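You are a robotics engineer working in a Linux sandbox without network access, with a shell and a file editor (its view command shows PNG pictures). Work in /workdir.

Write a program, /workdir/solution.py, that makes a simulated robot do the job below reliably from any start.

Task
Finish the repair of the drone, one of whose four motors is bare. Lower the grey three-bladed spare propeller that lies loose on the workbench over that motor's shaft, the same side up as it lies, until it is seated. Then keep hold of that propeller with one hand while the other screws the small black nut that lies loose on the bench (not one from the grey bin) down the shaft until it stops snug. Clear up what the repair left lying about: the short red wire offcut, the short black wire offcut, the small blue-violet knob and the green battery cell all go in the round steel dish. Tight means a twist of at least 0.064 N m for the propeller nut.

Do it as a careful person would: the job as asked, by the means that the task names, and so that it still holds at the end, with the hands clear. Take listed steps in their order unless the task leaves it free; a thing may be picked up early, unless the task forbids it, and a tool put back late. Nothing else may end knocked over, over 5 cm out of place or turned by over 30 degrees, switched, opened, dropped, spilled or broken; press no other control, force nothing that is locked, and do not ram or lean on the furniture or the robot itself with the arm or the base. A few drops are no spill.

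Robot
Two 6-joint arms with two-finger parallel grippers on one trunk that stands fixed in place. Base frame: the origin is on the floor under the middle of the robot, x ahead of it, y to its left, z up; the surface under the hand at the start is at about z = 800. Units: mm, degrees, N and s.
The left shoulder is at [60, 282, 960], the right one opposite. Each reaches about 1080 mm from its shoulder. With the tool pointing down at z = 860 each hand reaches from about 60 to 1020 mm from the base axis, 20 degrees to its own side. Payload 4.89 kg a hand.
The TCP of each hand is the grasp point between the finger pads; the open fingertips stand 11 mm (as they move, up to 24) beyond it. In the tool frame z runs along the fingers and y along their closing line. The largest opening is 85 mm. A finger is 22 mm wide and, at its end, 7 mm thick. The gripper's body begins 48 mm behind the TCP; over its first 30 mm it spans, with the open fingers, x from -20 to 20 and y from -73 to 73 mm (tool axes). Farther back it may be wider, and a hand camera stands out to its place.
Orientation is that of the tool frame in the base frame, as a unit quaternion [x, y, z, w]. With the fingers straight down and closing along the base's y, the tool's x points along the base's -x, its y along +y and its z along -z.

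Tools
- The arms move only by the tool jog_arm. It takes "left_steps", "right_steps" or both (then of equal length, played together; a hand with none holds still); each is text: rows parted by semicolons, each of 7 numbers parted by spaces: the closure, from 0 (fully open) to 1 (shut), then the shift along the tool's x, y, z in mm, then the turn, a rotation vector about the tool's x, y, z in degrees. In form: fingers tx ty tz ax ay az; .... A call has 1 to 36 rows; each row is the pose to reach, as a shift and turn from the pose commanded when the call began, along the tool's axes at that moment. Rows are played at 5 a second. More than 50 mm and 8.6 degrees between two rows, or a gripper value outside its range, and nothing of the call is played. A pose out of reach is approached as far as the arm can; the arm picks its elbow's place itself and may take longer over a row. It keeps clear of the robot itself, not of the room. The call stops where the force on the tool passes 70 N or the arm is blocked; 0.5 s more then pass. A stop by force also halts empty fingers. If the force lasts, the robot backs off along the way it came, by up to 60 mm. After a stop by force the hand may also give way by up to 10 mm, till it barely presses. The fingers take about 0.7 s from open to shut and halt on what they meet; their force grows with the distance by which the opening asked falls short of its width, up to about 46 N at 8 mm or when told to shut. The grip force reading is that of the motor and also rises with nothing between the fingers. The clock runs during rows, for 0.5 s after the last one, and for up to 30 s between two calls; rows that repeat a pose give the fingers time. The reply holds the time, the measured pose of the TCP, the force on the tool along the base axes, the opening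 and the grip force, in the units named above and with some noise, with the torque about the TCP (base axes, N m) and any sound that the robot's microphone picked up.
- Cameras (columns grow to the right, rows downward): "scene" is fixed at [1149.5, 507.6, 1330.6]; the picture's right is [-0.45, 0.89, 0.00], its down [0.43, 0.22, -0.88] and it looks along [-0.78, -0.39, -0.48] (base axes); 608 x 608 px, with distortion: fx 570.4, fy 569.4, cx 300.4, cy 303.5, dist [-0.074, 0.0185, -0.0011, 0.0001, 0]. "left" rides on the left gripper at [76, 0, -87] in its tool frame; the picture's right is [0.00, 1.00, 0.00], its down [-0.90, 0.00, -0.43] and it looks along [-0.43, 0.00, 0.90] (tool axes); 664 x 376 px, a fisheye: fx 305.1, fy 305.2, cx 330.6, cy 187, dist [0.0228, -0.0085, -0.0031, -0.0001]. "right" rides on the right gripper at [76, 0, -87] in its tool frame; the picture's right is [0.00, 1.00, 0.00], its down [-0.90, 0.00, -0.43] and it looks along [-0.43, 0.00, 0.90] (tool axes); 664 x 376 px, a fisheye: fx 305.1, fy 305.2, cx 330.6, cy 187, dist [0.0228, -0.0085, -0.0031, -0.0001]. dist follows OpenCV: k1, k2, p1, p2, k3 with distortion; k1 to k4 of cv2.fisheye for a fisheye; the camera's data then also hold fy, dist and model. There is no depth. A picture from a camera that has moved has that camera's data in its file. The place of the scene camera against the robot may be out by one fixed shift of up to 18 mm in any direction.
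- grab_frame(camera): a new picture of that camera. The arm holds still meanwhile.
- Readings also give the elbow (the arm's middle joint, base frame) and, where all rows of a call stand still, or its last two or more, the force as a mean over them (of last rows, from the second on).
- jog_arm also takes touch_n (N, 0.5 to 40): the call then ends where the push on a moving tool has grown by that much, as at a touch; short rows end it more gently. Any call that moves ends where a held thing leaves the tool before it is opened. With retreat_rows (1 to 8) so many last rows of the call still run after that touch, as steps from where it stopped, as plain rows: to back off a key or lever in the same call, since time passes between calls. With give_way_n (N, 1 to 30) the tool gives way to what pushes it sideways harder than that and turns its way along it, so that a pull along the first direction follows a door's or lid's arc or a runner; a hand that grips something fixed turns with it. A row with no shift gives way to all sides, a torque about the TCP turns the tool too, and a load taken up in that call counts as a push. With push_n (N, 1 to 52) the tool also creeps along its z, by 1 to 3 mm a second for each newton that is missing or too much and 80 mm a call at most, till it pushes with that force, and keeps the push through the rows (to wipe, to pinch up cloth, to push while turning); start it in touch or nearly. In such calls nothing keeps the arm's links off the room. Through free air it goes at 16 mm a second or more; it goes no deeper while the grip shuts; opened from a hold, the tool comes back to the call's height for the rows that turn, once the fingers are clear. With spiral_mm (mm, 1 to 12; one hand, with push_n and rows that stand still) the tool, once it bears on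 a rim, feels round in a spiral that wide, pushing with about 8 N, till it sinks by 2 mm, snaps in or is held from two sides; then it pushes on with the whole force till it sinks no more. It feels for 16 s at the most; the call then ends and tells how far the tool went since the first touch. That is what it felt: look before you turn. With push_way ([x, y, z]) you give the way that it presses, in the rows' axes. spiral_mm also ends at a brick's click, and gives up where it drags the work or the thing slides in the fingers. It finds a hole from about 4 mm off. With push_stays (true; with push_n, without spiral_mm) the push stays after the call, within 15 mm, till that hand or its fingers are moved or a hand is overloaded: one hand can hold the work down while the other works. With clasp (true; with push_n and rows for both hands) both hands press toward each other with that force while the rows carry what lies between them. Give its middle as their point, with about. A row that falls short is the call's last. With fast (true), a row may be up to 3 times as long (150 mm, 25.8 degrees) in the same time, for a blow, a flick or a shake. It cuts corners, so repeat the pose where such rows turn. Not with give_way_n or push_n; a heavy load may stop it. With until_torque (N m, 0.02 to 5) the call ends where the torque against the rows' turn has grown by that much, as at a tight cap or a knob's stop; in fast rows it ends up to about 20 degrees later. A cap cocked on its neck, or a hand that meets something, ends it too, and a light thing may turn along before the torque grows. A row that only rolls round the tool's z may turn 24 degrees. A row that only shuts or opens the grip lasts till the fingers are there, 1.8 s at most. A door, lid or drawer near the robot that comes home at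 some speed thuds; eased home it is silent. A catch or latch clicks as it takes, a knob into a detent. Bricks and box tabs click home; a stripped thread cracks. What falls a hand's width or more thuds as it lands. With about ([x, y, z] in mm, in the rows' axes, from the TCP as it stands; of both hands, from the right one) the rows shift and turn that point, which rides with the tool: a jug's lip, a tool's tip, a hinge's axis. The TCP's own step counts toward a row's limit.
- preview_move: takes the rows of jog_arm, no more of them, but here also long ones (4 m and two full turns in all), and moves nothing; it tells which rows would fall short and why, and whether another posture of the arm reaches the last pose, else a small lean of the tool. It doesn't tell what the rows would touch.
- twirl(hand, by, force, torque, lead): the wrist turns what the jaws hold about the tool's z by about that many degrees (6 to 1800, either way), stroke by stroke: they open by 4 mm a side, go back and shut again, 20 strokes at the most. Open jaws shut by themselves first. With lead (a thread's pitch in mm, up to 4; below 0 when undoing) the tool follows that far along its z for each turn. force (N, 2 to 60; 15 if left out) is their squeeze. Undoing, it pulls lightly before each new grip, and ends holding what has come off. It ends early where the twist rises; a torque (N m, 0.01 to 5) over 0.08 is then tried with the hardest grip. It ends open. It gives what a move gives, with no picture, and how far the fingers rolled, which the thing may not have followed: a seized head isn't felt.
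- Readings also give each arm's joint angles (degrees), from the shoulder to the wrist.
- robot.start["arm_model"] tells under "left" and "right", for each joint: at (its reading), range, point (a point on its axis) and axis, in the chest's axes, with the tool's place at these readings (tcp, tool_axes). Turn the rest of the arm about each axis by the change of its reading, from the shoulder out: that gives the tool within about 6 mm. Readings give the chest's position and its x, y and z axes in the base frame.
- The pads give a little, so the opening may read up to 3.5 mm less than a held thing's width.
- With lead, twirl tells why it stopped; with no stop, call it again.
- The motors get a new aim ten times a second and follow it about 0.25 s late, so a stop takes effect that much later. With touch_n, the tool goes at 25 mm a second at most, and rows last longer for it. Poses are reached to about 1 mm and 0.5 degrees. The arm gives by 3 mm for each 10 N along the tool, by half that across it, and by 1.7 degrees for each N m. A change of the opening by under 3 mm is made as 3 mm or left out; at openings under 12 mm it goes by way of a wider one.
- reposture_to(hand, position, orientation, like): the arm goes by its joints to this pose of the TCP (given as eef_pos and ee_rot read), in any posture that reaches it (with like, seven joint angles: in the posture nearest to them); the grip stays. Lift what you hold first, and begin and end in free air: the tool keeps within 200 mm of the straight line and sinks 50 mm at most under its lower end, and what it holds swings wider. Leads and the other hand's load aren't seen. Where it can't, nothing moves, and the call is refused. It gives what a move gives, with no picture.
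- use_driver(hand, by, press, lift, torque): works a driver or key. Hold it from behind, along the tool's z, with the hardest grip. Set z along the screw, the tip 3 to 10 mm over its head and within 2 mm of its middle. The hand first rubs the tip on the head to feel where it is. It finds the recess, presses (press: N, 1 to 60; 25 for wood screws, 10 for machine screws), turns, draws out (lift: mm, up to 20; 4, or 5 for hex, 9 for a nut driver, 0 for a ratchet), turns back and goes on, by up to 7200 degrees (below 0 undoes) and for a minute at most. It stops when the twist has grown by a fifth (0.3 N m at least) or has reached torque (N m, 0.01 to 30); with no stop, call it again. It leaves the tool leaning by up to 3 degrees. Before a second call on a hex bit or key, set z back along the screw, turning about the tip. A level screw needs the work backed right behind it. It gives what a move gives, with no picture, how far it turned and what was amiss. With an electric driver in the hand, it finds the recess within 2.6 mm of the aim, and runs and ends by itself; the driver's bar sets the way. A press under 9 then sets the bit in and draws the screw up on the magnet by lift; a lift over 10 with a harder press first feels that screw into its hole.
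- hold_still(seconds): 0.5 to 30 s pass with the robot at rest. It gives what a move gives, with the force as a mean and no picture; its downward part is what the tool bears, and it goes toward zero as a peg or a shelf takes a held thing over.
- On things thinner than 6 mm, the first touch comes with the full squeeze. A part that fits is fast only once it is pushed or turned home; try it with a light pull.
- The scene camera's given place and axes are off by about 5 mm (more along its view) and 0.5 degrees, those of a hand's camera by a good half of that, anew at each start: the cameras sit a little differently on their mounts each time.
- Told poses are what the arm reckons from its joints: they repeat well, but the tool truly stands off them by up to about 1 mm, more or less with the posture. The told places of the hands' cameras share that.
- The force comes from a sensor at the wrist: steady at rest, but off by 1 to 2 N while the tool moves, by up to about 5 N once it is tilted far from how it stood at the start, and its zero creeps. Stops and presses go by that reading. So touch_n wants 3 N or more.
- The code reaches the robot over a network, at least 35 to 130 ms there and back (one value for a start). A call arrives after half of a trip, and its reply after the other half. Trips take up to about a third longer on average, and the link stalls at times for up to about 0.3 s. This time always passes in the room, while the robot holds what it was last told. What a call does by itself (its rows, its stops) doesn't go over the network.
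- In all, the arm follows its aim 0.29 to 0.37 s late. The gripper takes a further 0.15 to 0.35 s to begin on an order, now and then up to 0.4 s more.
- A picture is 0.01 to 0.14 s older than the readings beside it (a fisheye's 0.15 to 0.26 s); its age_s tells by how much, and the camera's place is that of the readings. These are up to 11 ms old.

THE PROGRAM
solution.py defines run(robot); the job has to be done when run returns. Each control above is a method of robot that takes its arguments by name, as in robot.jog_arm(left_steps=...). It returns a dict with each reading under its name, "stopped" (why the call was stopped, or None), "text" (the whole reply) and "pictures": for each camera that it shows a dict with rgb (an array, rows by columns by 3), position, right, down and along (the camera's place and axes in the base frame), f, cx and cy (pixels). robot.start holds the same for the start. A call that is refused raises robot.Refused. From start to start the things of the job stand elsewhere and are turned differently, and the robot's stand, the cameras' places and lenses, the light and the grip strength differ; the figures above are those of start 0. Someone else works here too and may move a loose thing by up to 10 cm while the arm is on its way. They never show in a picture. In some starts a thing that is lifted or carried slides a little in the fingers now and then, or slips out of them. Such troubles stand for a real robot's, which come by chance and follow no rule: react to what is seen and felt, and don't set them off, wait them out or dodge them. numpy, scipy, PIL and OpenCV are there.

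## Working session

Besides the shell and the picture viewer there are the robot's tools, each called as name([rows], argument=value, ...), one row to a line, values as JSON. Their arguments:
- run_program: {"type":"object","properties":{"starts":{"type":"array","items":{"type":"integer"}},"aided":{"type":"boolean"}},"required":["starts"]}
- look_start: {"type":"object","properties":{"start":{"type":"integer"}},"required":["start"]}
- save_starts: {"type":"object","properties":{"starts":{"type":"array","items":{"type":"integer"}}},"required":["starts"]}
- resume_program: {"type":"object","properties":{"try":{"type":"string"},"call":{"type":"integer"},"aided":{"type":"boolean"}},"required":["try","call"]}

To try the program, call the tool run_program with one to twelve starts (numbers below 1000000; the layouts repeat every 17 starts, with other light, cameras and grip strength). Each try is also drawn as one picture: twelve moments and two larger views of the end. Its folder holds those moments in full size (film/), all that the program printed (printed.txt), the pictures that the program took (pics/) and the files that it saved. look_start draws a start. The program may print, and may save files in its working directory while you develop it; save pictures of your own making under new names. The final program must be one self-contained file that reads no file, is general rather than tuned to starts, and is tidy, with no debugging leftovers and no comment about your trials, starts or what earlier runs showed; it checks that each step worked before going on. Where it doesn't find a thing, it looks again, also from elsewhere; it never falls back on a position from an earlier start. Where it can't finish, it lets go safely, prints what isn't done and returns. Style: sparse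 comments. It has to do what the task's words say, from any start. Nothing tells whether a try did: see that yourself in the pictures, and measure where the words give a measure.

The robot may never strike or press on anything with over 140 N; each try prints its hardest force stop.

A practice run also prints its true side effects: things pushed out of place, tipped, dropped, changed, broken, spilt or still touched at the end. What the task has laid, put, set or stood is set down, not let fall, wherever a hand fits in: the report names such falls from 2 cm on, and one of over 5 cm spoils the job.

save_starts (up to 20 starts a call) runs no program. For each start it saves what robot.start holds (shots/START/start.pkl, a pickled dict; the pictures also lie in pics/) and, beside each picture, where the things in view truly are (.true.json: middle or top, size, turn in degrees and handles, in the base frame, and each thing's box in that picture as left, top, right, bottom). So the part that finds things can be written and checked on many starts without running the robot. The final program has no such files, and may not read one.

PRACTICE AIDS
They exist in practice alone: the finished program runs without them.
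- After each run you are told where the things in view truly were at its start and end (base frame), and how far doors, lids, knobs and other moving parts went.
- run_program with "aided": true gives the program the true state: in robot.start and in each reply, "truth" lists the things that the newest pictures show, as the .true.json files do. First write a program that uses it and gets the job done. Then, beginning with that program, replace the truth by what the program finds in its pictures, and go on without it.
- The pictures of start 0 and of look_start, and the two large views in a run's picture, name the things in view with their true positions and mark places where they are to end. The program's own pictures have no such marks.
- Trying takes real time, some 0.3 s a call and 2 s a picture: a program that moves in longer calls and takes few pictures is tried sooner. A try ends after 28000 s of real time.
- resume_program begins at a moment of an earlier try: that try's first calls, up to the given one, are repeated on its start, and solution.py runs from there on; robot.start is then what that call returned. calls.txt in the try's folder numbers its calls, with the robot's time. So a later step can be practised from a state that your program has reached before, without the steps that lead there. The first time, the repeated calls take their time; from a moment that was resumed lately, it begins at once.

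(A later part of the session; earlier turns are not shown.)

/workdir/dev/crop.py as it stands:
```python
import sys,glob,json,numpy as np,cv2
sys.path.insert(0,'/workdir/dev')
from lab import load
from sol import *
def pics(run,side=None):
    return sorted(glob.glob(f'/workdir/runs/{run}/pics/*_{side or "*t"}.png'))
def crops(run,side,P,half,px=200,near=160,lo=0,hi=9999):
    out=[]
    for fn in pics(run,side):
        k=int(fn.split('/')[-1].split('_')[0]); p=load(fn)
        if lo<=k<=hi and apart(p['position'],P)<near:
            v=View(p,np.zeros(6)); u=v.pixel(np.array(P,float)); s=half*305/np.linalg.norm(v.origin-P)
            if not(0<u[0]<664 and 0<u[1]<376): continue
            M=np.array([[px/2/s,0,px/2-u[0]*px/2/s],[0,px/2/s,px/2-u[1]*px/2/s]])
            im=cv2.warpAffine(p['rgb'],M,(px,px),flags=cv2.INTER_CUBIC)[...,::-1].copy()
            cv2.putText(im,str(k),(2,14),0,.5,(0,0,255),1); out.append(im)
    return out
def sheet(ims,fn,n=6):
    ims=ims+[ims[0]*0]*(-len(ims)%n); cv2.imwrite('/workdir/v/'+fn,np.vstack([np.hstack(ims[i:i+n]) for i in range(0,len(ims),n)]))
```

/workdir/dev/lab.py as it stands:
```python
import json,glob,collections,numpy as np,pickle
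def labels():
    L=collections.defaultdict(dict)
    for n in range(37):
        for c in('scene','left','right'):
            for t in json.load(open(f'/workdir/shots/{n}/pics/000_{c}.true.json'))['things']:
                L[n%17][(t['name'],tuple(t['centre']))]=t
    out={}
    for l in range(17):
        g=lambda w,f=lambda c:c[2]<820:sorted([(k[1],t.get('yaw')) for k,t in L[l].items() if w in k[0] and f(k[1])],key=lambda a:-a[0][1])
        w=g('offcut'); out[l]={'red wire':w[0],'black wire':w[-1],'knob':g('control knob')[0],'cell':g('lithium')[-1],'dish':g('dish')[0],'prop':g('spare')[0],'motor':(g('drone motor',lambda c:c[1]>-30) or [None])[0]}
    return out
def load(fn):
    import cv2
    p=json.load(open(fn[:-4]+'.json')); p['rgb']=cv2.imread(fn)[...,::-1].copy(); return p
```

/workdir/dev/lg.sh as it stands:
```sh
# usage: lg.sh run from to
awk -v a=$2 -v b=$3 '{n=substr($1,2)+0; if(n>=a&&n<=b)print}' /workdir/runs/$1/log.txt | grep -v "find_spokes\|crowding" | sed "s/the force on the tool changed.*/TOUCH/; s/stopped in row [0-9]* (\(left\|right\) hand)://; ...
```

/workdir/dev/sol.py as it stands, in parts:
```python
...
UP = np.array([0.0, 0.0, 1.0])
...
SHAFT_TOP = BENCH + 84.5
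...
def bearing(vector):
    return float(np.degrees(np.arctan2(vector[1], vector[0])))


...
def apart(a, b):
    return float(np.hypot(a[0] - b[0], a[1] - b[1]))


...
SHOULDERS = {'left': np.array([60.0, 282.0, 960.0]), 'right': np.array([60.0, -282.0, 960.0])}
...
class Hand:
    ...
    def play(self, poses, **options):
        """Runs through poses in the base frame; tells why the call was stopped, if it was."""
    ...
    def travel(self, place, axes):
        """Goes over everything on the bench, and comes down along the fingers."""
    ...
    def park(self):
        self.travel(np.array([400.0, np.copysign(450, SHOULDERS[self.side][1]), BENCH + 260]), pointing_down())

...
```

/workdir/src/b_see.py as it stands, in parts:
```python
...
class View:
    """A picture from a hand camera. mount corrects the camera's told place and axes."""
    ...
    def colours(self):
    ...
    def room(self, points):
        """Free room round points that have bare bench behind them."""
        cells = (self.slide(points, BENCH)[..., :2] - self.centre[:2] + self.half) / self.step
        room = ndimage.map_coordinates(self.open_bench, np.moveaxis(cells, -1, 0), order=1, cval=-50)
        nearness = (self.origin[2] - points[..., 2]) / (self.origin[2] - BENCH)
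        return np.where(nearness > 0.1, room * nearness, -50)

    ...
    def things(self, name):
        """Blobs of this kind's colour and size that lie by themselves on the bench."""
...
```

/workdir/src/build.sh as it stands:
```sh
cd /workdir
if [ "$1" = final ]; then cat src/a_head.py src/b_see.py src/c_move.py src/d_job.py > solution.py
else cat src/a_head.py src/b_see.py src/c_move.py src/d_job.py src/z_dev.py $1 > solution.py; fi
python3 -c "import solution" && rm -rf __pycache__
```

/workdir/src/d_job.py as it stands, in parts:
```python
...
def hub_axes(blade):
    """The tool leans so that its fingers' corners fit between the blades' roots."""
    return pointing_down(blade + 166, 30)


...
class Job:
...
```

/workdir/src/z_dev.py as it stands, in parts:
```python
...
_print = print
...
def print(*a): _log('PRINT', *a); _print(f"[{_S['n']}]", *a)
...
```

```bash
cd /workdir; for s in 4 9 12 16 10 11 13 15 6; do echo "== $s"; n=$(grep "aim_hub" runs/021_start$s/log.txt | head -1 | sed 's/^\[\([0-9]*\).*/\1/'); awk -v a=$((n)) -v b=$((n+24)) '{n=substr($1,2)+0; if(n>=a&&n<=b)print}' runs/021_start$s/log.txt | grep -v "TRUTH\|find_rotor\|attempt" | sed "s/stopped in row.*//; s/the left tool went since//" | cut -c1-130 | awk '/find_|aim_hub|touch_n|push_n|snap/{print} !/find_|aim_hub|touch_n|push_n|snap/{ if(!t) print} /touch_n/{t=1}'; done
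```

```text
== 4
[51 106s] find_hub () -> S([696.78  22.83 902.49] a0 s0.73)
[51 106s] find_spokes () -> S([700.84 -23.59 867.5 ] a57 s0.48)
[51 106s] aim_hub () -> [-9.93  0.96 18.41]
[52 109s]   l  [701.1, -22.7, 920.4] F [-0.2, -1.6, 0.0] op 13.3
[53 110s]   l  [701.2, -22.7, 916.4] F [-0.1, -1.5, -0.4] op 13.3
[54 113s]   l {'touch_n': 6} [701.4, -22.8, 911.8] F [0.5, -1.5, 0.1] op 13.3 
[55 115s]   l {'push_n': 8} [701.4, -22.8, 911.8] F [-0.4, -1.6, 8.8] op 13.3
[56 130s]   l {'push_n': 8, 'spiral_mm': 3} [701.2, -20.5, 897.6] F [-0.8, -1.3, 0.7] op 12.9  the first touch: [0.1, 2.2, -14.1] 
[62 137s]   l  [700.7, -20.0, 896.5] F [-5.3, 0.3, 25.7] op 12.9 heard: snap
[70 148s] find_shaft_top () -> S([701.67 -22.2  884.5 ] a0 s0.52)
[70 148s] find_shaft_top () -> S([700.74 -21.19 884.5 ] a0 s0.48)
== 9
[81 190s] find_hub () -> S([699.13  24.68 902.59] a0 s0.71)
[81 190s] find_spokes () -> S([702.04 -22.92 867.5 ] a57 s0.50)
[81 190s] aim_hub () -> [-9.74 -0.64 17.71]
[82 193s]   l  [701.5, -22.7, 919.4] F [1.2, -0.3, 0.3] op 13.3
[83 194s]   l  [700.9, -23.1, 915.6] F [0.6, -0.3, 0.8] op 13.3
[84 196s]   l  [700.9, -23.2, 916.1] F [0.7, -0.3, 0.4] op 13.3
[85 198s]   l  [701.9, -22.4, 915.9] F [1.0, -0.8, 0.9] op 13.3
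[86 200s]   l  [701.1, -23.1, 915.6] F [0.7, -0.9, 0.6] op 13.3
[87 202s]   l {'touch_n': 6} [701.2, -23.2, 911.7] F [1.5, -1.2, 1.6] op 13.3 
[88 204s]   l {'push_n': 8} [701.1, -23.1, 911.7] F [0.1, -0.9, 8.4] op 13.3
[89 220s]   l {'push_n': 8, 'spiral_mm': 3} [700.9, -21.1, 897.5] F [0.5, -1.4, 2.8] op 12.9  the first touch: [-0.1, 2.0, -14.1] 
[93 225s]   l  [700.4, -21.0, 896.5] F [-1.8, -0.7, 19.1] op 12.9 heard: snap
[101 236s] find_shaft_top () -> S([701.96 -22.54 884.5 ] a0 s0.56)
[101 236s] find_shaft_top () -> S([701.54 -22.09 884.5 ] a0 s0.47)
== 12
[51 106s] find_hub () -> S([694.87  73.54 902.29] a0 s0.70)
[51 106s] find_spokes () -> S([700.53  27.28 867.5 ] a57 s0.52)
[51 106s] aim_hub () -> [-10.52   0.13  17.61]
[52 109s]   l  [701.1, 27.5, 920.3] F [0.6, 0.8, 0.4] op 13.3
[53 110s]   l  [700.4, 27.2, 916.2] F [0.6, 0.2, 0.2] op 13.3
[54 112s]   l  [700.4, 27.3, 916.1] F [0.9, 0.2, 0.3] op 13.3
[55 114s]   l  [700.9, 26.7, 916.1] F [0.2, 0.2, 0.3] op 13.3
[56 116s]   l {'touch_n': 6} [700.8, 26.7, 911.4] F [0.6, 0.1, 1.3] op 13.3 
[57 118s]   l {'push_n': 8} [700.7, 26.8, 911.4] F [0.0, 0.2, 8.4] op 13.3
[58 132s]   l {'push_n': 8, 'spiral_mm': 3} [701.5, 29.2, 897.4] F [-0.3, 0.2, 1.2] op 13.0  the first touch: [0.6, 2.2, -14.0] 
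[64 138s]   l  [700.7, 29.1, 896.0] F [-4.6, 1.5, 26.5] op 13.0 heard: snap
[72 148s] find_shaft_top () -> S([701.63  27.77 884.5 ] a0 s0.60)
[72 148s] find_shaft_top () -> S([701.15  28.29 884.5 ] a0 s0.50)
== 16
[51 109s] find_hub () -> S([744.7  124.27 901.9 ] a0 s0.72)
[51 109s] find_spokes () -> S([752.11  77.88 867.5 ] a57 s0.50)
[51 109s] aim_hub () -> [-9.78 -0.58 17.33]
[52 112s]   l  [751.9, 77.3, 919.6] F [1.9, 1.3, -1.1] op 13.3
[53 114s]   l  [751.8, 77.0, 915.7] F [1.9, 0.7, -1.3] op 13.3
[54 115s]   l  [750.9, 77.9, 915.5] F [2.0, 1.1, -1.2] op 13.3
[55 117s]   l  [752.0, 78.2, 915.5] F [2.0, 0.8, -1.4] op 13.3
[56 119s]   l  [751.3, 77.2, 915.0] F [2.0, 1.2, -0.9] op 13.3
[57 121s]   l {'touch_n': 6} [751.5, 77.3, 911.5] F [2.5, 0.9, -0.4] op 13.3 
[58 123s]   l {'push_n': 8} [751.5, 77.3, 911.4] F [1.0, 1.2, 8.1] op 13.3
[59 139s]   l {'push_n': 8, 'spiral_mm': 3} [750.5, 78.3, 897.6] F [1.6, 1.2, -0.1] op 12.7  the first touch: [-1.0, 1.1, -14.0] 
[65 146s]   l  [750.1, 78.7, 896.2] F [-1.7, 1.7, 26.7] op 12.7 heard: snap
[73 157s] find_shaft_top () -> S([751.82  78.06 884.5 ] a0 s0.56)
[73 157s] find_shaft_top () -> S([750.72  78.51 884.5 ] a0 s0.51)
== 10
[52 110s] find_hub () -> S([747.06  72.77 903.09] a0 s0.71)
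[52 110s] find_spokes () -> S([752.    26.83 867.5 ] a57 s0.54)
[52 110s] aim_hub () -> [-9.57 -0.16 18.28]
[53 112s]   l  [751.9, 27.6, 919.7] F [0.1, 1.8, -0.3] op 13.2
[54 114s]   l  [751.1, 27.0, 915.9] F [0.3, 1.6, -0.4] op 13.2
[55 115s]   l  [751.4, 27.1, 916.3] F [0.3, 1.6, -0.5] op 13.2
[56 117s]   l  [751.3, 27.0, 916.2] F [0.3, 1.5, -0.4] op 13.2
[57 122s]   l {'touch_n': 6} [751.4, 27.7, 898.0] F [0.5, 1.6, 2.7] op 12.9
[61 126s]   l  [751.1, 27.8, 896.8] F [-2.6, 2.4, 18.0] op 12.9 heard: snap
[69 137s] find_shaft_top () -> S([752.17  26.72 884.5 ] a0 s0.63)
[69 137s] find_shaft_top () -> S([751.76  26.97 884.5 ] a0 s0.53)
== 11
[53 110s] find_hub () -> S([747.16  73.3  903.01] a0 s0.70)
[53 110s] find_spokes () -> S([751.56  27.17 867.5 ] a57 s0.55)
[53 110s] aim_hub () -> [-9.65  0.03 18.55]
[54 113s]   l  [751.0, 28.3, 920.7] F [1.5, 1.0, -1.1] op 13.1
[55 115s]   l  [750.5, 27.5, 916.5] F [2.0, 0.6, -1.0] op 13.1
[56 116s]   l  [750.9, 27.9, 916.1] F [1.7, 0.5, -0.8] op 13.1
[57 121s]   l {'touch_n': 6} [750.9, 28.0, 898.5] F [1.7, 0.7, 1.6] op 13.1
[62 126s]   l  [750.7, 27.8, 897.1] F [-1.9, 1.5, 22.7] op 13.1 heard: snap
[70 137s] find_shaft_top () -> S([752.03  26.82 884.5 ] a0 s0.55)
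[70 137s] find_shaft_top () -> S([751.48  27.   884.5 ] a0 s0.57)
== 13
[53 111s] find_hub () -> S([797.26  74.34 902.9 ] a0 s0.70)
[53 111s] find_spokes () -> S([801.22  28.47 867.5 ] a57 s0.55)
[53 111s] aim_hub () -> [-10.02  -0.24  18.12]
[54 114s]   l  [801.2, 28.4, 919.7] F [-0.8, -0.2, -0.3] op 13.2
[55 115s]   l  [801.0, 28.6, 916.7] F [-0.4, -0.6, -0.4] op 13.2
[56 117s]   l  [801.0, 28.6, 916.5] F [-0.9, -0.5, 0.1] op 13.2
[57 122s]   l {'touch_n': 6} [800.9, 28.8, 897.9] F [-0.5, -0.6, 2.9] op 13.2
[72 144s]   l {'touch_n': 6} [801.2, 28.1, 900.6] F [-0.6, 0.0, 1.0] op 7.5 
== 15
[52 108s] find_hub () -> S([696.78  73.61 903.  ] a0 s0.73)
[52 108s] find_spokes () -> S([701.71  27.53 867.5 ] a57 s0.52)
[52 108s] aim_hub () -> [-10.14  -0.04  18.17]
[53 110s]   l  [701.1, 26.9, 920.1] F [0.0, -1.6, -0.8] op 13.2
[54 112s]   l  [701.1, 28.2, 916.2] F [0.3, -1.9, -0.1] op 13.2
[55 113s]   l  [702.1, 27.7, 916.3] F [0.5, -1.3, 0.0] op 13.2
[56 115s]   l  [701.5, 27.4, 916.2] F [0.4, -2.1, 0.1] op 13.2
[57 117s]   l  [701.2, 28.0, 916.4] F [0.4, -1.5, -0.3] op 13.2
[58 122s]   l {'touch_n': 6} [701.6, 28.5, 898.3] F [0.8, -2.7, 2.2] op 13.2
[62 126s]   l  [701.2, 28.3, 897.1] F [-1.1, -2.1, 19.2] op 13.2 heard: snap
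[70 137s] find_shaft_top () -> S([701.93  27.49 884.5 ] a0 s0.57)
[70 137s] find_shaft_top () -> S([701.72  28.17 884.5 ] a0 s0.48)
== 6
[51 109s] find_hub () -> S([747.1   74.56 902.39] a0 s0.70)
[51 109s] find_spokes () -> S([751.38  27.43 867.5 ] a57 s0.47)
[51 109s] aim_hub () -> [-9.81 -0.62 18.02]
[52 112s]   l  [751.0, 26.9, 920.3] F [0.0, 1.6, 0.6] op 13.2
[53 114s]   l  [750.9, 27.8, 916.3] F [0.3, 1.1, 0.4] op 13.2
[54 115s]   l  [750.5, 27.9, 915.3] F [0.3, 0.9, 0.7] op 13.2
[55 120s]   l {'touch_n': 6} [750.7, 27.7, 898.0] F [0.4, 0.8, 2.6] op 13.2
[61 127s]   l  [750.4, 28.2, 896.7] F [-2.1, 1.8, 27.6] op 13.2 heard: snap
[69 138s] find_shaft_top () -> S([751.66  27.36 884.5 ] a0 s0.53)
[69 138s] find_shaft_top () -> S([751.22  27.65 884.5 ] a0 s0.52)
```

```bash
cd /workdir; cat > dev/e16.py <<'EOF'

def run(robot):
    job = Job(robot); hand = job.left
    job.right.park()
    shaft = np.array([702., -23., SHAFT_TOP + 60])
    axes = hub_axes(bearing(SHOULDERS['right'] - shaft) + 120)
    hand.width = 13
    hand.travel(shaft + 30 * UP, axes)
    rng = np.random.default_rng(0)
    def trial(name, rows, keep=True, n=8):
        errs = []; angs = []
        for k in range(n):
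            d = np.r_[rng.normal(0, 0.5, 2), 0]
            p0, a0 = hand.place, hand.axes
            hand.play([(p0 + d + np.array(r, float), a0 if keep else axes) for r in rows])
            errs.append(hand.place - p0 - d)
            angs.append(np.linalg.norm(Rotation.from_matrix(a0.T @ hand.axes).as_rotvec(degrees=True)))
        errs = np.array(errs)
        _print(name, 'rms', np.sqrt((errs[1:] ** 2).mean(0)).round(2), 'ang', np.round(angs, 2), '\n', errs[:, :2].round(1).tolist())
    trial('old', [(0, 0, 4), (0, 0, 4), (0, 0, 2), (0, 0, 0), (0, 0, 0)], False)
    trial('keep', [(0, 0, 4), (0, 0, 4), (0, 0, 2), (0, 0, 0), (0, 0, 0)])
    trial('direct', [(0, 0, 0)] * 3)
    trial('diag', [(3, 4, 4), (3, 4, 4), (1.5, 2, 2), (0, 0, 0), (0, 0, 0)])
    trial('diag8', [(6, 8, 8), (6, 8, 8), (4, 5.3, 5.3), (2, 2.7, 2.7), (0, 0, 0), (0, 0, 0)])
    for k in range(5):
        hand.play([(hand.place, hand.axes)] * 2); _print('null', hand.place)
EOF
sh src/build.sh dev/e16.py; grep TRUTH runs/021_start14/log.txt | cut -c1-250 | tail -22
```

```text
[3 4s] TRUTH [('propeller', 452, 335, 805, -114.0, 0), ('hium cell', 298, -173, 809, 155.0, 0), ('arts dish', 403, -358, 815, 127.0, 0), ('trol knob', 508, -137, 810, 173.0, 0), ('re offcut', 484, -46, 802, 75.0, 0), ('re offcut', 562, -238, 802, 19.
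[8 12s] TRUTH [('eller nut', 651, -210, 879, -180.0, 0), ('propeller', 642, -197, 873, -180.0, 0)]
[10 14s] TRUTH [('eller nut', 520, -50, 803, 180.0, 0)]
[12 16s] TRUTH [('hium cell', 635, 465, 813, -90.0, 11), ('hium cell', 635, 492, 813, -90.0, 11)]
[52 114s] TRUTH [('propeller', 715, 23, 899, 63.0, 1)]
[72 150s] TRUTH [('propeller', 718, -21, 873, 63.0, 0), ('eller nut', 650, -207, 879, 180.0, 0), ('propeller', 641, -194, 873, 180.0, 0)]
[101 206s] TRUTH [('propeller', 718, -21, 873, 62.0, 0), ('eller nut', 703, -20, 926, 120.0, 1)]
[119 393s] TRUTH [('propeller', 718, -20, 873, 64.0, 0)]
[124 401s] TRUTH [('propeller', 641, -192, 873, 179.0, 0)]
[126 405s] TRUTH [('eller nut', 702, -19, 879, 120.0, 0), ('eller nut', 649, -205, 879, 179.0, 0)]
[144 440s] TRUTH [('re offcut', 395, -339, 913, -78.0, 3)]
[150 453s] TRUTH [('re offcut', 395, -338, 816, -79.0, 0)]
[168 487s] TRUTH [('propeller', 730, -31, 873, 65.0, 0), ('re offcut', 395, -382, 912, -101.0, 7)]
[174 500s] TRUTH [('re offcut', 395, -338, 816, -78.0, 0), ('re offcut', 396, -382, 816, -101.0, 0)]
[176 503s] TRUTH [('propeller', 658, -205, 873, 178.0, 0), ('eller nut', 714, -30, 879, 122.0, 0)]
[178 506s] TRUTH [('eller nut', 666, -218, 879, 178.0, 0)]
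[194 535s] TRUTH [('trol knob', 375, -359, 881, 109.0, 0)]
[200 546s] TRUTH [('trol knob', 375, -360, 824, 109.0, 0)]
[218 578s] TRUTH [('hium cell', 426, -359, 858, 180.0, 4)]
[224 588s] TRUTH [('hium cell', 428, -359, 823, -180.0, 20)]
```

run_program(starts=[4], aided=true)

```text
start 4: the program ran to its end; ended at 74 s after 47 calls; force stops 0; side effects: none; picture: runs/022_start4/film.png
truly, at the start (base frame, mm): drone motor middle [702.0, -23.0, 859.0], turned to 0.0 degrees (shut 0.0, open 360.0); clockwise spare propeller middle [312.0, 356.0, 805.0], turned 143.0 degrees; lithium cell middle [324.0, -94.0, 809.0], turned -18.0 degrees; steel parts dish middle [381.0, -343.0, 815.0], turned -124.0 degrees; control knob middle [419.0, -186.0, 810.0], turned -125.0 degrees; wire offcut middle [392.0, -64.0, 802.0], turned 76.0 degrees; wire offcut middle [485.0, -212.0, 802.0], turned 80.0 degrees; buzzer middle [655.0, -386.0, 846.0], turned 170.0 degrees; thumb stick middle [625.0, -400.0, 851.0], turned to -0.0 degrees (shut -25.0, open 25.0); membrane keypad middle [687.0, -435.0, 848.0], turned 170.0 degrees; joystick module middle [612.0, -394.0, 851.0], turned 67.0 degrees; relay middle [655.0, -428.0, 846.0], turned 170.0 degrees; deep kit box catch middle [585.0, -354.0, 854.0], turned to 90.0 degrees (shut 0.0, open 90.0); red battery lead middle [775.0, -225.0, 913.0]; antistatic packet middle [675.0, -415.0, 834.0], turned 157.0 degrees; sensor packet middle [698.0, -364.0, 828.0], turned 157.0 degrees
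truly, at the end (base frame, mm): drone motor middle [702.0, -23.0, 859.0], turned to 0.0 degrees (shut 0.0, open 360.0); clockwise spare propeller middle [312.0, 356.0, 805.0], turned 143.0 degrees; lithium cell middle [324.0, -94.0, 809.0], turned -18.0 degrees; steel parts dish middle [381.0, -343.0, 815.0], turned -124.0 degrees; control knob middle [419.0, -186.0, 810.0], turned -125.0 degrees; wire offcut middle [392.0, -64.0, 802.0], turned 76.0 degrees; wire offcut middle [485.0, -212.0, 802.0], turned 80.0 degrees; test probe middle [656.0, 65.0, 805.0], turned 177.0 degrees; quadcopter drone middle [800.0, -148.0, 858.0], turned 166.0 degrees; black battery lead middle [773.0, -218.0, 915.0]; test probe middle [666.0, 121.0, 805.0], turned 174.0 degrees; drone battery plug middle [761.0, -217.0, 897.0], turned 166.0 degrees; propeller nut middle [651.0, -210.0, 879.0], turned 180.0 degrees; anticlockwise propeller middle [642.0, -197.0, 873.0], turned 180.0 degrees; black power lead middle [766.0, -200.0, 858.0]; drone power socket middle [761.0, -217.0, 885.0], turned 166.0 degrees
truly, parts that move: drone motor turns from 0 (shut) to 360 (open) degrees: 0 at the start, 0 to 0 on the way, 0 at the end; thumb stick turns from -25 (shut) to 25 (open) degrees: -0 at the start, -0 to -0 on the way, -0 at the end; deep kit box catch turns from 0 (shut) to 90 (open) degrees: 90 at the start, 90 to 90 on the way, 90 at the end; deep kit box catch turns from 0 (shut) to 90 (open) degrees: 90 at the start, 90 to 90 on the way, 90 at the end; deep kit box catch turns from 0 (shut) to 90 (open) degrees: 90 at the start, 90 to 90 on the way, 90 at the end; servo horn turns from -90 (shut) to 90 (open) degrees: -0 at the start, -0 to -0 on the way, -0 at the end
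old rms [0.39 0.45 0.32] ang [0.11 0.94 0.99 0.   0.93 0.83 0.16 0.16] 
 [[0.4, -0.0], [0.3, -0.2], [0.1, -0.3], [-0.6, 0.6], [0.5, -0.4], [-0.5, 0.5], [-0.2, 0.1], [0.4, -0.7]]
keep rms [0.38 0.34 0.47] ang [0.   0.16 0.   0.   0.   0.   0.   0.  ] 
 [[0.2, 0.2], [-0.2, -0.1], [0.2, 0.3], [-0.5, 0.2], [0.4, -0.2], [-0.0, -0.2], [0.2, -0.4], [-0.7, 0.6]]
direct rms [0.34 0.35 0.29] ang [0. 0. 0. 0. 0. 0. 0. 0.] 
 [[-0.0, -0.3], [-0.0, -0.2], [0.3, 0.1], [-0.1, 0.2], [0.1, 0.5], [0.3, -0.7], [-0.2, 0.2], [-0.7, 0.1]]
diag rms [0.27 0.33 0.22] ang [0. 0. 0. 0. 0. 0. 0. 0.] 
 [[0.8, 0.1], [-0.3, -0.2], [0.1, -0.1], [0.1, 0.4], [-0.0, -0.0], [0.5, 0.4], [-0.1, -0.2], [-0.4, -0.6]]
diag8 rms [0.4  0.29 0.15] ang [0.   0.69 0.   0.   0.   0.   0.   0.  ] 
 [[-0.2, 0.5], [0.5, -0.3], [-0.3, 0.4], [-0.4, -0.1], [0.4, 0.2], [-0.0, -0.0], [0.1, -0.5], [-0.6, 0.3]]
null [703.  -18.9 974.7]
null [703.  -18.9 974.8]
null [703.  -18.9 974.8]
null [703.  -18.9 974.8]
null [703.  -18.9 974.8]
```

```bash
cd /workdir; python3 -c "
import numpy as np
rng=np.random.default_rng(0)
for n in 'old keep direct diag diag8'.split():
    print(n,[rng.normal(0,.5,2).round(1).tolist() for k in range(8)])
"; sh dev/lg.sh 021_start14 151 176 170
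```

```text
old [[0.1, -0.1], [0.3, 0.1], [-0.3, 0.2], [0.7, 0.5], [-0.4, -0.6], [-0.3, 0.0], [-1.2, -0.1], [-0.6, -0.4]]
keep [[-0.3, -0.2], [0.2, 0.5], [-0.1, 0.7], [-0.3, 0.2], [0.5, 0.0], [-0.4, -0.5], [-0.2, 0.1], [-0.5, -0.1]]
direct [[-0.1, 0.3], [0.1, 0.2], [-0.3, -0.1], [0.4, 0.7], [-0.6, 0.8], [0.7, 0.4], [0.1, -0.2], [0.7, 1.0]]
diag [[0.9, 0.7], [0.2, -0.6], [-0.0, 0.3], [-0.6, 0.2], [0.2, 0.3], [-0.6, -0.3], [-0.2, -0.6], [0.9, -0.2]]
diag8 [[0.2, -0.1], [0.8, 0.7], [0.3, -1.1], [0.0, 0.3], [0.5, -0.3], [0.9, -0.7], [-0.3, 0.5], [0.0, 1.0]]
[157 465s] agreed (black wire) -> S([ 563.52 -238.98  802.3 ] a19 s3.00)
[157 465s] roomiest () -> ([ 551.2  -243.14  824.54],yaw4/lean0)
[159 471s]   r  [551.2, -243.7, 874.5] F [0.0, -0.4, -0.1] op 22.0
[161 475s]   r t8 [551.0, -242.5, 832.8] F [-0.1, -0.2, 0.0] op 22.0
[162 476s]   r t8 [551.1, -243.5, 827.5] F [0.2, 0.3, 0.0] op 22.0
[163 478s]   r t4 [551.0, -243.6, 824.1] F [0.6, 0.1, 0.3] op 22.0  TOUCH
[164 480s]   r  [551.0, -243.6, 824.2] F [0.9, 0.4, 0.3] op 4.5
[165 482s]   r  [552.1, -242.8, 869.6] F [-0.2, 0.5, -0.9] op 4.5
[165 482s] roomiest () -> ([ 396.47 -368.44  838.19],yaw-90/lean0)
[168 487s] TRUTH [('propeller', 730, -31, 873, 65.0, 0), ('re offcut', 395, -382, 912, -101.0, 7)]
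[168 487s] find_dish () -> S([ 404.15 -358.59  830.  ] a0 s0.41)
[169 492s]   r t7 [396.1, -368.2, 844.0] F [-0.6, 0.2, -0.1] op 4.5
[170 494s]   r t5 [397.1, -368.4, 838.3] F [0.1, 0.4, -0.3] op 4.5
[171 495s]   r  [397.0, -368.4, 838.3] F [0.1, 0.1, -0.2] op 12.9
[174 500s] TRUTH [('re offcut', 395, -338, 816, -78.0, 0), ('re offcut', 396, -382, 816, -101.0, 0)]
[174 500s] find_dish () -> S([ 404.02 -359.08  830.  ] a0 s0.46)
[174 500s] lies_in_dish (black wire) -> True
[174 500s] attempt (put the black wire in the dish,black wire) -> True
[176 503s] TRUTH [('propeller', 658, -205, 873, 178.0, 0), ('eller nut', 714, -30, 879, 122.0, 0)]
```

```bash
cd /workdir; grep "^\[\(15[0-9]\|16[0-8]\) " runs/021_start14/log.txt | grep crowding | cut -c1-100; sed -n 158,169p runs/021_start14/calls.txt | cut -c1-200; grep "find_rotor" runs/021_start14/log.txt | head -3; ls runs/021_start14/pics | grep "png" | tail -32 | tr '\n' ' '
```

```text
[157 465s] crowding min/median/max (414.11,2806.43,6330.05)
[165 482s] crowding min/median/max (0.00,0.00,84.39)
[165 482s] crowding min/median/max (0.00,0.00,303.86)
[165 482s] crowding min/median/max (0.00,0.00,86.44)
[165 482s] crowding min/median/max (0.00,0.00,137.47)
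[165 482s] crowding min/median/max (0.00,0.00,945.37)
[165 482s] crowding min/median/max (0.00,0.00,438.61)
[165 482s] crowding min/median/max (0.00,0.00,333.75)
[165 482s] crowding min/median/max (0.00,0.00,815.79)
[165 482s] crowding min/median/max (0.00,0.00,286.27)
[165 482s] crowding min/median/max (0.00,0.00,1130.87)
[165 482s] crowding min/median/max (0.00,0.00,462.04)
[165 482s] crowding min/median/max (0.00,0.00,0.00)
158 469.2 s jog_arm
159 471.4 s jog_arm
160 471.5 s grab_frame
161 474.8 s jog_arm
162 476.2 s jog_arm
163 478.0 s jog_arm
164 480.0 s jog_arm
165 482.1 s jog_arm
166 483.8 s jog_arm
167 487.2 s jog_arm
168 487.4 s grab_frame
169 492.0 s jog_arm
[13 18s] find_rotor () -> S([751.89 121.04 873.5 ] a65 s0.37)
[13 18s] find_rotor () -> S([ 651.2  -212.11  873.5 ] a80 s0.41)
[31 55s] find_rotor () -> S([464.74 336.45 805.  ] a25 s0.50)
097_left.png 099_left.png 103_left.png 107_left.png 126_left.png 148_right.png 150_right.png 154_right.png 156_right.png 158_right.png 161_right.png 165_right.png 175_right.png 182_right.png 184_right.png 186_right.png 189_right.png 193_right.png 201_right.png 208_right.png 210_right.png 212_right.png 215_right.png 219_right.png 229_right.png 235_right.png 237_right.png 239_right.png 243_right.png 246_right.png 254_right.png 261_right.png 
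```

```bash
cd /workdir; sh dev/lg.sh 021_start16 80 150 175 | grep -v "find_shaft_top\|find_rotor"
```

```text
[80 172s] agreed (nut) -> S([570.25  50.47 802.  ] a44 s3.00)
[80 172s] roomiest () -> ([570.25  50.47 827.29],yaw-9/lean0)
[82 178s]   l  [570.3, 50.0, 877.1] F [0.2, 0.4, 0.2] op 19.5
[84 181s]   l t8 [570.5, 50.5, 835.3] F [0.4, 0.3, 0.4] op 19.5
[85 183s]   l t8 [570.4, 50.5, 830.7] F [0.1, 0.3, 0.4] op 19.5
[86 184s]   l t6 [570.5, 50.4, 828.0] F [0.3, 0.4, 0.4] op 19.5
[87 186s]   l  [570.5, 50.4, 828.0] F [0.2, 0.5, 0.5] op 8.1
[88 188s]   l  [569.4, 50.2, 872.4] F [0.4, 0.4, -0.3] op 8.1
[92 198s]   r  [665.0, 20.7, 897.2] F [1.1, 2.7, 0.1] op 40.3
[93 200s]   r  [687.9, 43.8, 873.6] F [1.0, 3.1, -0.1] op 40.3
[94 202s]   r  [688.0, 43.8, 873.6] F [1.1, 3.3, 0.0] op 15.5
[97 204s] TRUTH [('propeller', 767, 78, 873, 68.0, 0), ('eller nut', 751, 77, 925, 124.0, 1)]
[97 204s] nut_in_fingers () -> (-0.10,0.66)
[97 204s] aim_nut () -> [-0.1  0.  28. ]
[98 206s]   l  [750.6, 78.8, 919.3] F [0.2, 0.1, 0.2] op 8.1
[99 208s]   l  [751.0, 79.1, 915.6] F [0.4, 0.4, 0.4] op 8.1
[100 211s]   l t6 [751.5, 78.1, 908.1] F [1.4, -0.7, -3.7] op 8.1  TOUCH
[100 211s] lower_onto_shaft () -> True
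[101 231s]   l twirl [750.2, 79.4, 911.1] F [0.1, 0.2, 0.1] op 0.0 fingers rolled: 110.0 strokes: 2 stopped: the grip shut on nothing
[101 231s] PRINT screw down the nut: the grip shut on nothing
[103 234s]   r  [688.0, 43.7, 873.5] F [0.8, 2.9, 0.0] op 40.0
[111 250s]   l  [751.3, 78.9, 915.6] F [0.3, 0.4, 0.3] op 19.5
[112 252s]   l t6 [750.9, 78.6, 904.4] F [0.3, 0.5, 0.2] op 19.5
[113 253s]   l  [750.9, 78.6, 904.5] F [0.1, 0.4, 0.2] op 4.3
[114 255s]   l  [750.9, 78.6, 904.5] F [0.6, 0.4, 0.1] op 16.1
[114 255s] nut_is_on_shaft () -> False
[117 258s] TRUTH [('eller nut', 570, 42, 803, 23.0, 180)]
[122 267s] agreed (nut) -> S([569.98  42.92 802.  ] a41 s3.00)
[122 267s] roomiest () -> ([569.98  42.92 827.29],yaw-85/lean0)
[124 272s]   l  [570.0, 43.1, 877.2] F [0.6, 0.3, 0.1] op 19.5
[126 275s]   l t8 [569.5, 43.1, 834.9] F [0.1, 0.3, 0.5] op 19.5
[127 277s]   l t8 [570.3, 42.6, 831.2] F [0.1, 0.3, -0.1] op 19.5
[128 278s]   l t6 [570.4, 42.7, 827.6] F [0.0, 0.4, 0.0] op 19.5
[129 280s]   l  [570.4, 42.7, 827.6] F [0.0, 0.4, 0.0] op 9.3
[130 282s]   l  [569.6, 43.0, 872.0] F [0.1, 0.2, -0.4] op 9.3
[134 291s]   r  [665.2, 21.6, 898.5] F [0.9, 3.1, -0.1] op 40.0
[135 293s]   r  [687.4, 43.8, 873.5] F [0.6, 2.7, -0.1] op 40.0
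[136 295s]   r  [687.4, 43.8, 873.5] F [0.8, 2.6, 0.0] op 15.5
[139 298s] TRUTH [('eller nut', 750, 79, 926, 60.0, 179)]
[139 298s] nut_in_fingers () -> (-2.10,0.68)
[139 298s] aim_nut () -> [-2.1  0.  27.6]
[140 300s]   l  [749.9, 80.8, 919.6] F [0.2, 0.2, 0.4] op 9.3
[141 302s]   l  [750.0, 80.4, 914.8] F [0.4, 0.4, 0.2] op 9.3
[142 304s]   l t6 [750.0, 80.4, 910.0] F [0.6, 0.0, 1.2] op 9.3  TOUCH
[143 306s]   l {'push_n': 8} [750.4, 80.2, 909.7] F [0.1, 0.4, 7.7] op 9.3
[144 311s]   l {'push_n': 8, 'spiral_mm': 3} [750.8, 78.0, 902.2] F [0.5, 0.5, 1.3] op 9.3 the left tool went since the first touch: [0.3, -2.1, -7.6]  it sank and bears again
[144 311s] lower_onto_shaft () -> True
[145 375s]   l twirl [750.4, 78.2, 903.2] F [0.4, 0.4, -0.8] op 14.9 fingers rolled: 1010.0 strokes: 7
[146 376s]   l  [750.3, 78.2, 904.8] F [0.4, 0.3, -0.6] op 14.9
[147 438s]   l twirl [751.1, 78.5, 905.0] F [0.6, 0.2, -0.5] op 14.3 fingers rolled: 720.0 strokes: 5
[148 439s]   l  [750.5, 77.6, 903.5] F [0.6, 0.3, -0.2] op 14.3
[149 502s]   l twirl [751.3, 77.9, 904.3] F [0.5, 0.4, -0.9] op 15.2 fingers rolled: 900.0 strokes: 6
[150 503s]   l  [750.4, 78.5, 902.4] F [0.4, 0.6, -0.5] op 15.2
```

```bash
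cd /workdir; for s in 021_start4 021_start9 021_start12 021_start14 021_start10 021_start11 021_start13 021_start15 021_start6 019_start2 019_start3 019_start7 019_start8; do echo "== $s"; n=$(grep "aim_nut" runs/$s/log.txt | head -1 | sed 's/^\[\([0-9]*\).*/\1/'); sh dev/lg.sh $s $n $((n+14)) 200 | grep "aim_nut\|t6\|twirl\|push_n" | sed 's/fingers rolled/r/; s/stopped: the twist.*/TW/' | cut -c1-120; done
```

```text
== 021_start4
[94 192s] aim_nut () -> [ 0.2  0.  27.1]
[99 202s]   l t6 [701.9, -21.5, 907.1] F [0.8, -0.2, 0.3] op 8.0  TOUCH
[100 264s]   l twirl [702.4, -20.9, 904.4] F [0.5, 0.8, 0.8] op 14.1 r: 1010.0 strokes: 7
[102 326s]   l twirl [702.6, -20.5, 903.0] F [-0.6, 0.2, -0.4] op 14.1 r: 900.0 strokes: 6
[104 361s]   l twirl [702.3, -20.7, 902.1] F [-0.5, -0.3, -0.6] op 14.1 r: 230.0 strokes: 4 TW
== 021_start9
[125 283s] aim_nut () -> [ 1.3  0.  28.1]
[128 290s]   l t6 [702.1, -23.1, 908.5] F [0.2, -0.8, 1.7] op 8.0  TOUCH
[129 354s]   l twirl [701.1, -23.0, 906.0] F [0.3, -0.4, 0.7] op 14.0 r: 1010.0 strokes: 7
[131 417s]   l twirl [701.6, -22.6, 904.4] F [0.0, 0.0, 0.5] op 14.0 r: 900.0 strokes: 6
[133 453s]   l twirl [701.6, -22.7, 902.7] F [0.0, -0.5, 0.8] op 14.0 r: 252.0 strokes: 4 TW
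== 021_start12
[96 194s] aim_nut () -> [ 0.7  0.  27.3]
[102 205s]   l t6 [702.1, 27.6, 907.7] F [0.9, -0.3, 0.7] op 9.4  TOUCH
[103 267s]   l twirl [701.9, 28.2, 905.7] F [0.4, 0.4, 0.3] op 14.8 r: 1010.0 strokes: 7
[105 328s]   l twirl [701.8, 27.7, 903.3] F [0.2, -0.5, 0.3] op 14.8 r: 900.0 strokes: 6
[107 364s]   l twirl [702.0, 27.9, 903.3] F [0.7, -0.5, -0.1] op 15.1 r: 256.0 strokes: 4 TW
== 021_start14
[101 206s] aim_nut () -> [-1.1  0.  27.3]
[107 218s]   l t6 [702.1, -18.7, 907.5] F [-0.2, -0.3, 0.5] op 8.0  TOUCH
[108 281s]   l twirl [703.0, -19.7, 905.6] F [0.5, -0.8, 0.0] op 14.0 r: 1010.0 strokes: 7
[110 343s]   l twirl [701.8, -19.5, 903.2] F [0.1, -0.3, 0.1] op 14.0 r: 900.0 strokes: 6
[112 379s]   l twirl [701.5, -19.1, 902.0] F [0.7, -0.1, 0.0] op 14.3 r: 227.0 strokes: 4 TW
== 021_start10
[93 182s] aim_nut () -> [-0.1  0.  27.3]
[99 194s]   l t6 [752.0, 26.8, 907.7] F [-0.3, 0.4, 3.9] op 9.3
[100 258s]   l twirl [752.0, 27.4, 905.6] F [0.8, 0.1, -0.8] op 14.7 r: 1010.0 strokes: 7
[102 320s]   l twirl [752.6, 27.6, 903.1] F [0.7, 0.0, -0.9] op 14.7 r: 900.0 strokes: 6
[104 357s]   l twirl [752.0, 27.4, 902.6] F [0.2, -0.2, -0.9] op 15.3 r: 278.0 strokes: 4 TW
== 021_start11
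[94 183s] aim_nut () -> [-0.4  0.  27. ]
[100 195s]   l t6 [751.5, 27.3, 907.1] F [-0.5, 0.3, 3.9] op 8.1
[101 258s]   l twirl [751.8, 27.0, 904.9] F [0.6, 0.5, -0.5] op 14.0 r: 1010.0 strokes: 7
[103 320s]   l twirl [751.6, 27.3, 904.3] F [1.0, 0.5, 0.0] op 14.0 r: 900.0 strokes: 6
[105 356s]   l twirl [752.0, 27.2, 902.6] F [0.6, 0.4, -0.2] op 14.0 r: 253.0 strokes: 4 TW
== 021_start13
[111 207s] aim_nut () -> [-0.3  0.  27.1]
[114 214s]   l t6 [801.5, 27.6, 907.0] F [0.0, -0.3, 0.2] op 8.0  TOUCH
[115 276s]   l twirl [801.6, 27.9, 905.5] F [-0.3, -0.5, -0.1] op 14.0 r: 1010.0 strokes: 7
[117 338s]   l twirl [801.6, 28.3, 902.5] F [-0.2, 0.4, 0.0] op 14.0 r: 900.0 strokes: 6
[119 373s]   l twirl [801.7, 28.4, 903.4] F [-0.1, -0.2, -0.3] op 14.0 r: 229.0 strokes: 4 TW
== 021_start15
[94 183s] aim_nut () -> [-0.5  0.  28. ]
[98 191s]   l t6 [702.0, 28.2, 908.3] F [-2.2, -0.9, 4.5] op 8.1
[99 254s]   l twirl [702.8, 28.0, 905.6] F [-0.4, -0.6, 0.0] op 14.0 r: 1010.0 strokes: 7
[101 316s]   l twirl [701.9, 28.1, 904.0] F [-0.6, -0.6, -0.3] op 14.0 r: 900.0 strokes: 6
[103 353s]   l twirl [702.4, 28.3, 902.6] F [-0.7, -0.4, 0.0] op 14.0 r: 228.0 strokes: 4 TW
== 021_start6
[93 184s] aim_nut () -> [-0.7  0.  27.4]
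[98 194s]   l t6 [751.2, 27.8, 907.6] F [-0.2, -2.2, 5.3] op 9.2
[99 260s]   l twirl [751.3, 27.4, 906.8] F [0.2, 0.3, -0.3] op 15.5 r: 1010.0 strokes: 7
[101 329s]   l twirl [751.3, 27.7, 904.8] F [0.1, 0.6, -0.3] op 14.9 r: 721.0 strokes: 7
[103 378s]   l twirl [751.9, 27.6, 902.9] F [-0.1, 0.5, 0.5] op 15.2 r: 446.0 strokes: 5 TW
== 019_start2
[96 191s] aim_nut () -> [-0.6  0.  27.2]
[99 197s]   l t6 [752.1, 27.2, 907.6] F [0.1, 0.4, 1.5] op 9.1  TOUCH
[100 262s]   l twirl [752.5, 27.9, 906.2] F [0.2, 0.8, 0.9] op 14.9 r: 1010.0 strokes: 7
[101 331s]   l twirl [752.2, 27.3, 903.5] F [0.1, 1.0, 0.9] op 14.9 r: 900.0 strokes: 6
[102 367s]   l twirl [752.5, 27.3, 902.6] F [0.3, 0.7, 0.6] op 15.1 r: 251.0 strokes: 4 TW
== 019_start3
[94 195s] aim_nut () -> [-0.9  0.  27. ]
[97 202s]   l t6 [751.2, -21.9, 907.2] F [-0.4, -0.5, 0.8] op 8.1  TOUCH
[98 267s]   l twirl [751.6, -23.2, 904.6] F [-0.2, -0.2, -0.4] op 14.1 r: 1010.0 strokes: 7
[99 330s]   l twirl [751.9, -23.2, 902.3] F [-0.4, 0.6, -0.1] op 14.1 r: 900.0 strokes: 6
[100 366s]   l twirl [752.7, -22.9, 901.0] F [-0.2, -0.2, -0.2] op 14.1 r: 226.0 strokes: 4 TW
== 019_start7
[110 226s] aim_nut () -> [ 0.5  0.  27.5]
[115 236s]   l t6 [798.9, 25.6, 910.7] F [-0.6, 0.0, 1.4] op 7.9  TOUCH
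[116 242s]   l {'push_n': 8, 'spiral_mm': 3} [800.0, 25.2, 907.8] F [-0.2, 0.7, 1.3] op 7.9 the left tool went since the
[117 306s]   l twirl [799.7, 25.9, 905.6] F [-1.1, 0.4, 0.1] op 13.9 r: 1010.0 strokes: 7
[118 370s]   l twirl [798.7, 25.8, 903.6] F [-0.8, 0.0, -0.4] op 13.9 r: 900.0 strokes: 6
[119 406s]   l twirl [799.2, 26.2, 903.8] F [-0.8, 0.4, -0.1] op 13.9 r: 251.0 strokes: 4 TW
== 019_start8
[94 188s] aim_nut () -> [-0.   0.  27.5]
[98 196s]   l t6 [751.5, 77.3, 908.2] F [-0.1, -0.1, 1.2] op 8.0  TOUCH
[99 259s]   l twirl [752.3, 77.2, 905.0] F [-0.4, 0.0, 0.3] op 14.0 r: 1010.0 strokes: 7
[100 322s]   l twirl [751.3, 76.8, 904.1] F [-0.2, -0.1, -0.2] op 14.0 r: 900.0 strokes: 6
[101 358s]   l twirl [751.8, 77.1, 903.8] F [-0.7, 0.4, 0.5] op 14.0 r: 252.0 strokes: 4 TW
```

```bash
cd /workdir; grep -n "moved" runs/021_start6/log.txt | head -3; n=$(grep "moved" runs/021_start6/log.txt | head -1 | sed 's/^\[\([0-9]*\).*/\1/'); sh dev/lg.sh 021_start6 $((n-4)) $n; cat > /tmp/a.py <<'EOF'
import sys; sys.path.insert(0,'/workdir/dev')
from crop import *
P=np.array([412,-45,809.])
for fn in pics('021_start6','right'):
    p=load(fn)
    if apart(p['position'],P)<130 and p['position'][2]<990:
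        v=View(p,np.zeros(6)); print(fn,p['position'],v.things('cell'),v.room(P[None]))
        t=np.clip(v.tint*150,0,255).astype(np.uint8)[...,::-1]; t=cv2.resize(t,(376,376))
        cv2.imwrite('/workdir/v/a.png',np.hstack([p['rgb'][...,::-1],t])); break
EOF
python3 /tmp/a.py
```

```text
195:[198 539s] PRINT put the cell in the dish: it has been moved
200:[209 557s] PRINT put the cell in the dish: it has been moved
205:[220 575s] PRINT put the cell in the dish: it has been moved
[195 533s] agreed (cell) -> S([411.77 -45.12 809.  ] a42 s3.00)
[195 533s] roomiest () -> ([411.77 -45.12 827.67],yaw42/lean0)
[197 539s]   r  [411.9, -44.8, 877.9] F [0.4, 0.2, 0.2] op 33.3
[198 539s] PRINT put the cell in the dish: it has been moved
/workdir/runs/021_start6/pics/155_right.png [539.7, -26.4, 961.6] [Sighting(place=array([415.52214232, -45.9043821 , 809.        ]), angle=-139.487169648224, score=np.float64(0.8865037679835579))] [-7.97669059]
```

View /workdir/v/a.png

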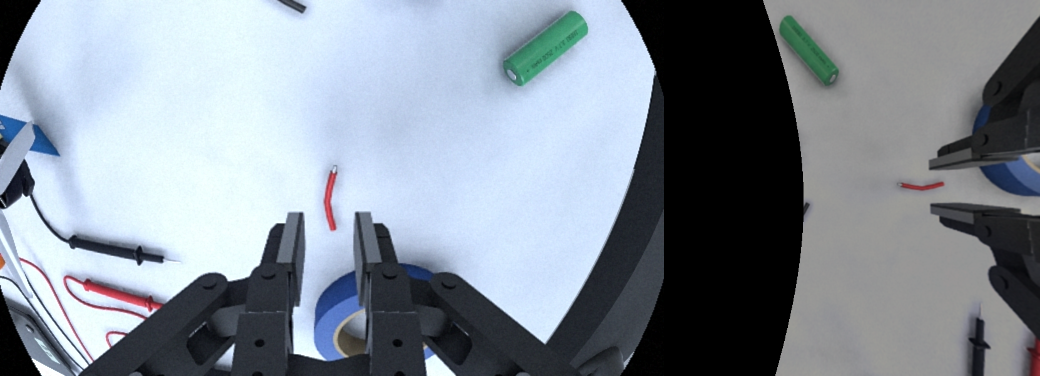

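```bash
cd /workdir; cat > /tmp/a.py <<'EOF'
import sys; sys.path.insert(0,'/workdir/dev')
from crop import *
P=np.array([412,-45,809.])
for fn in pics('021_start6','right'):
    p=load(fn)
    if apart(p['position'],[355,-96])<15 and p['position'][2]<990:
        v=View(p,np.zeros(6)); print(fn,p['position'],v.things('cell'),v.room(P[None]))
        t=np.clip(v.tint*150,0,255).astype(np.uint8)[...,::-1].copy(); t[v.colours['green']]=(0,255,255); t=cv2.resize(t,(376,376))
        cv2.imwrite('/workdir/v/a.png',np.hstack([p['rgb'][...,::-1],t]))
EOF
python3 /tmp/a.py
```

```text
/workdir/runs/021_start6/pics/232_right.png [355.1, -96.4, 964.4] [Sighting(place=array([412.83526107, -45.49087085, 809.        ]), angle=-138.30021108515388, score=np.float64(0.9565319548872181))] [-9.02030469]
/workdir/runs/021_start6/pics/244_right.png [355.6, -95.8, 964.8] [Sighting(place=array([412.97967122, -45.71585201, 809.        ]), angle=-138.5395614822775, score=np.float64(0.9574367462757153))] [-8.87348476]
/workdir/runs/021_start6/pics/255_right.png [355.1, -96.8, 964.4] [Sighting(place=array([412.88600922, -45.6104203 , 809.        ]), angle=-138.33935467311662, score=np.float64(0.9547809703250117))] [-9.27758738]
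/workdir/runs/021_start6/pics/267_right.png [354.8, -96.7, 964.6] [Sighting(place=array([412.80254029, -45.66928258, 809.        ]), angle=-138.32881129447307, score=np.float64(0.9552483598875351))] [-9.19872304]
/workdir/runs/021_start6/pics/278_right.png [355.8, -95.8, 964.8] [Sighting(place=array([413.00933267, -45.33162183, 809.        ]), angle=-138.3717395236282, score=np.float64(0.953257790368272))] [-9.11289115]
/workdir/runs/021_start6/pics/290_right.png [355.0, -96.3, 963.5] [Sighting(place=array([412.84503207, -45.5470898 , 809.        ]), angle=-138.39807609502094, score=np.float64(0.9507929104477612))] [-9.12235624]
```

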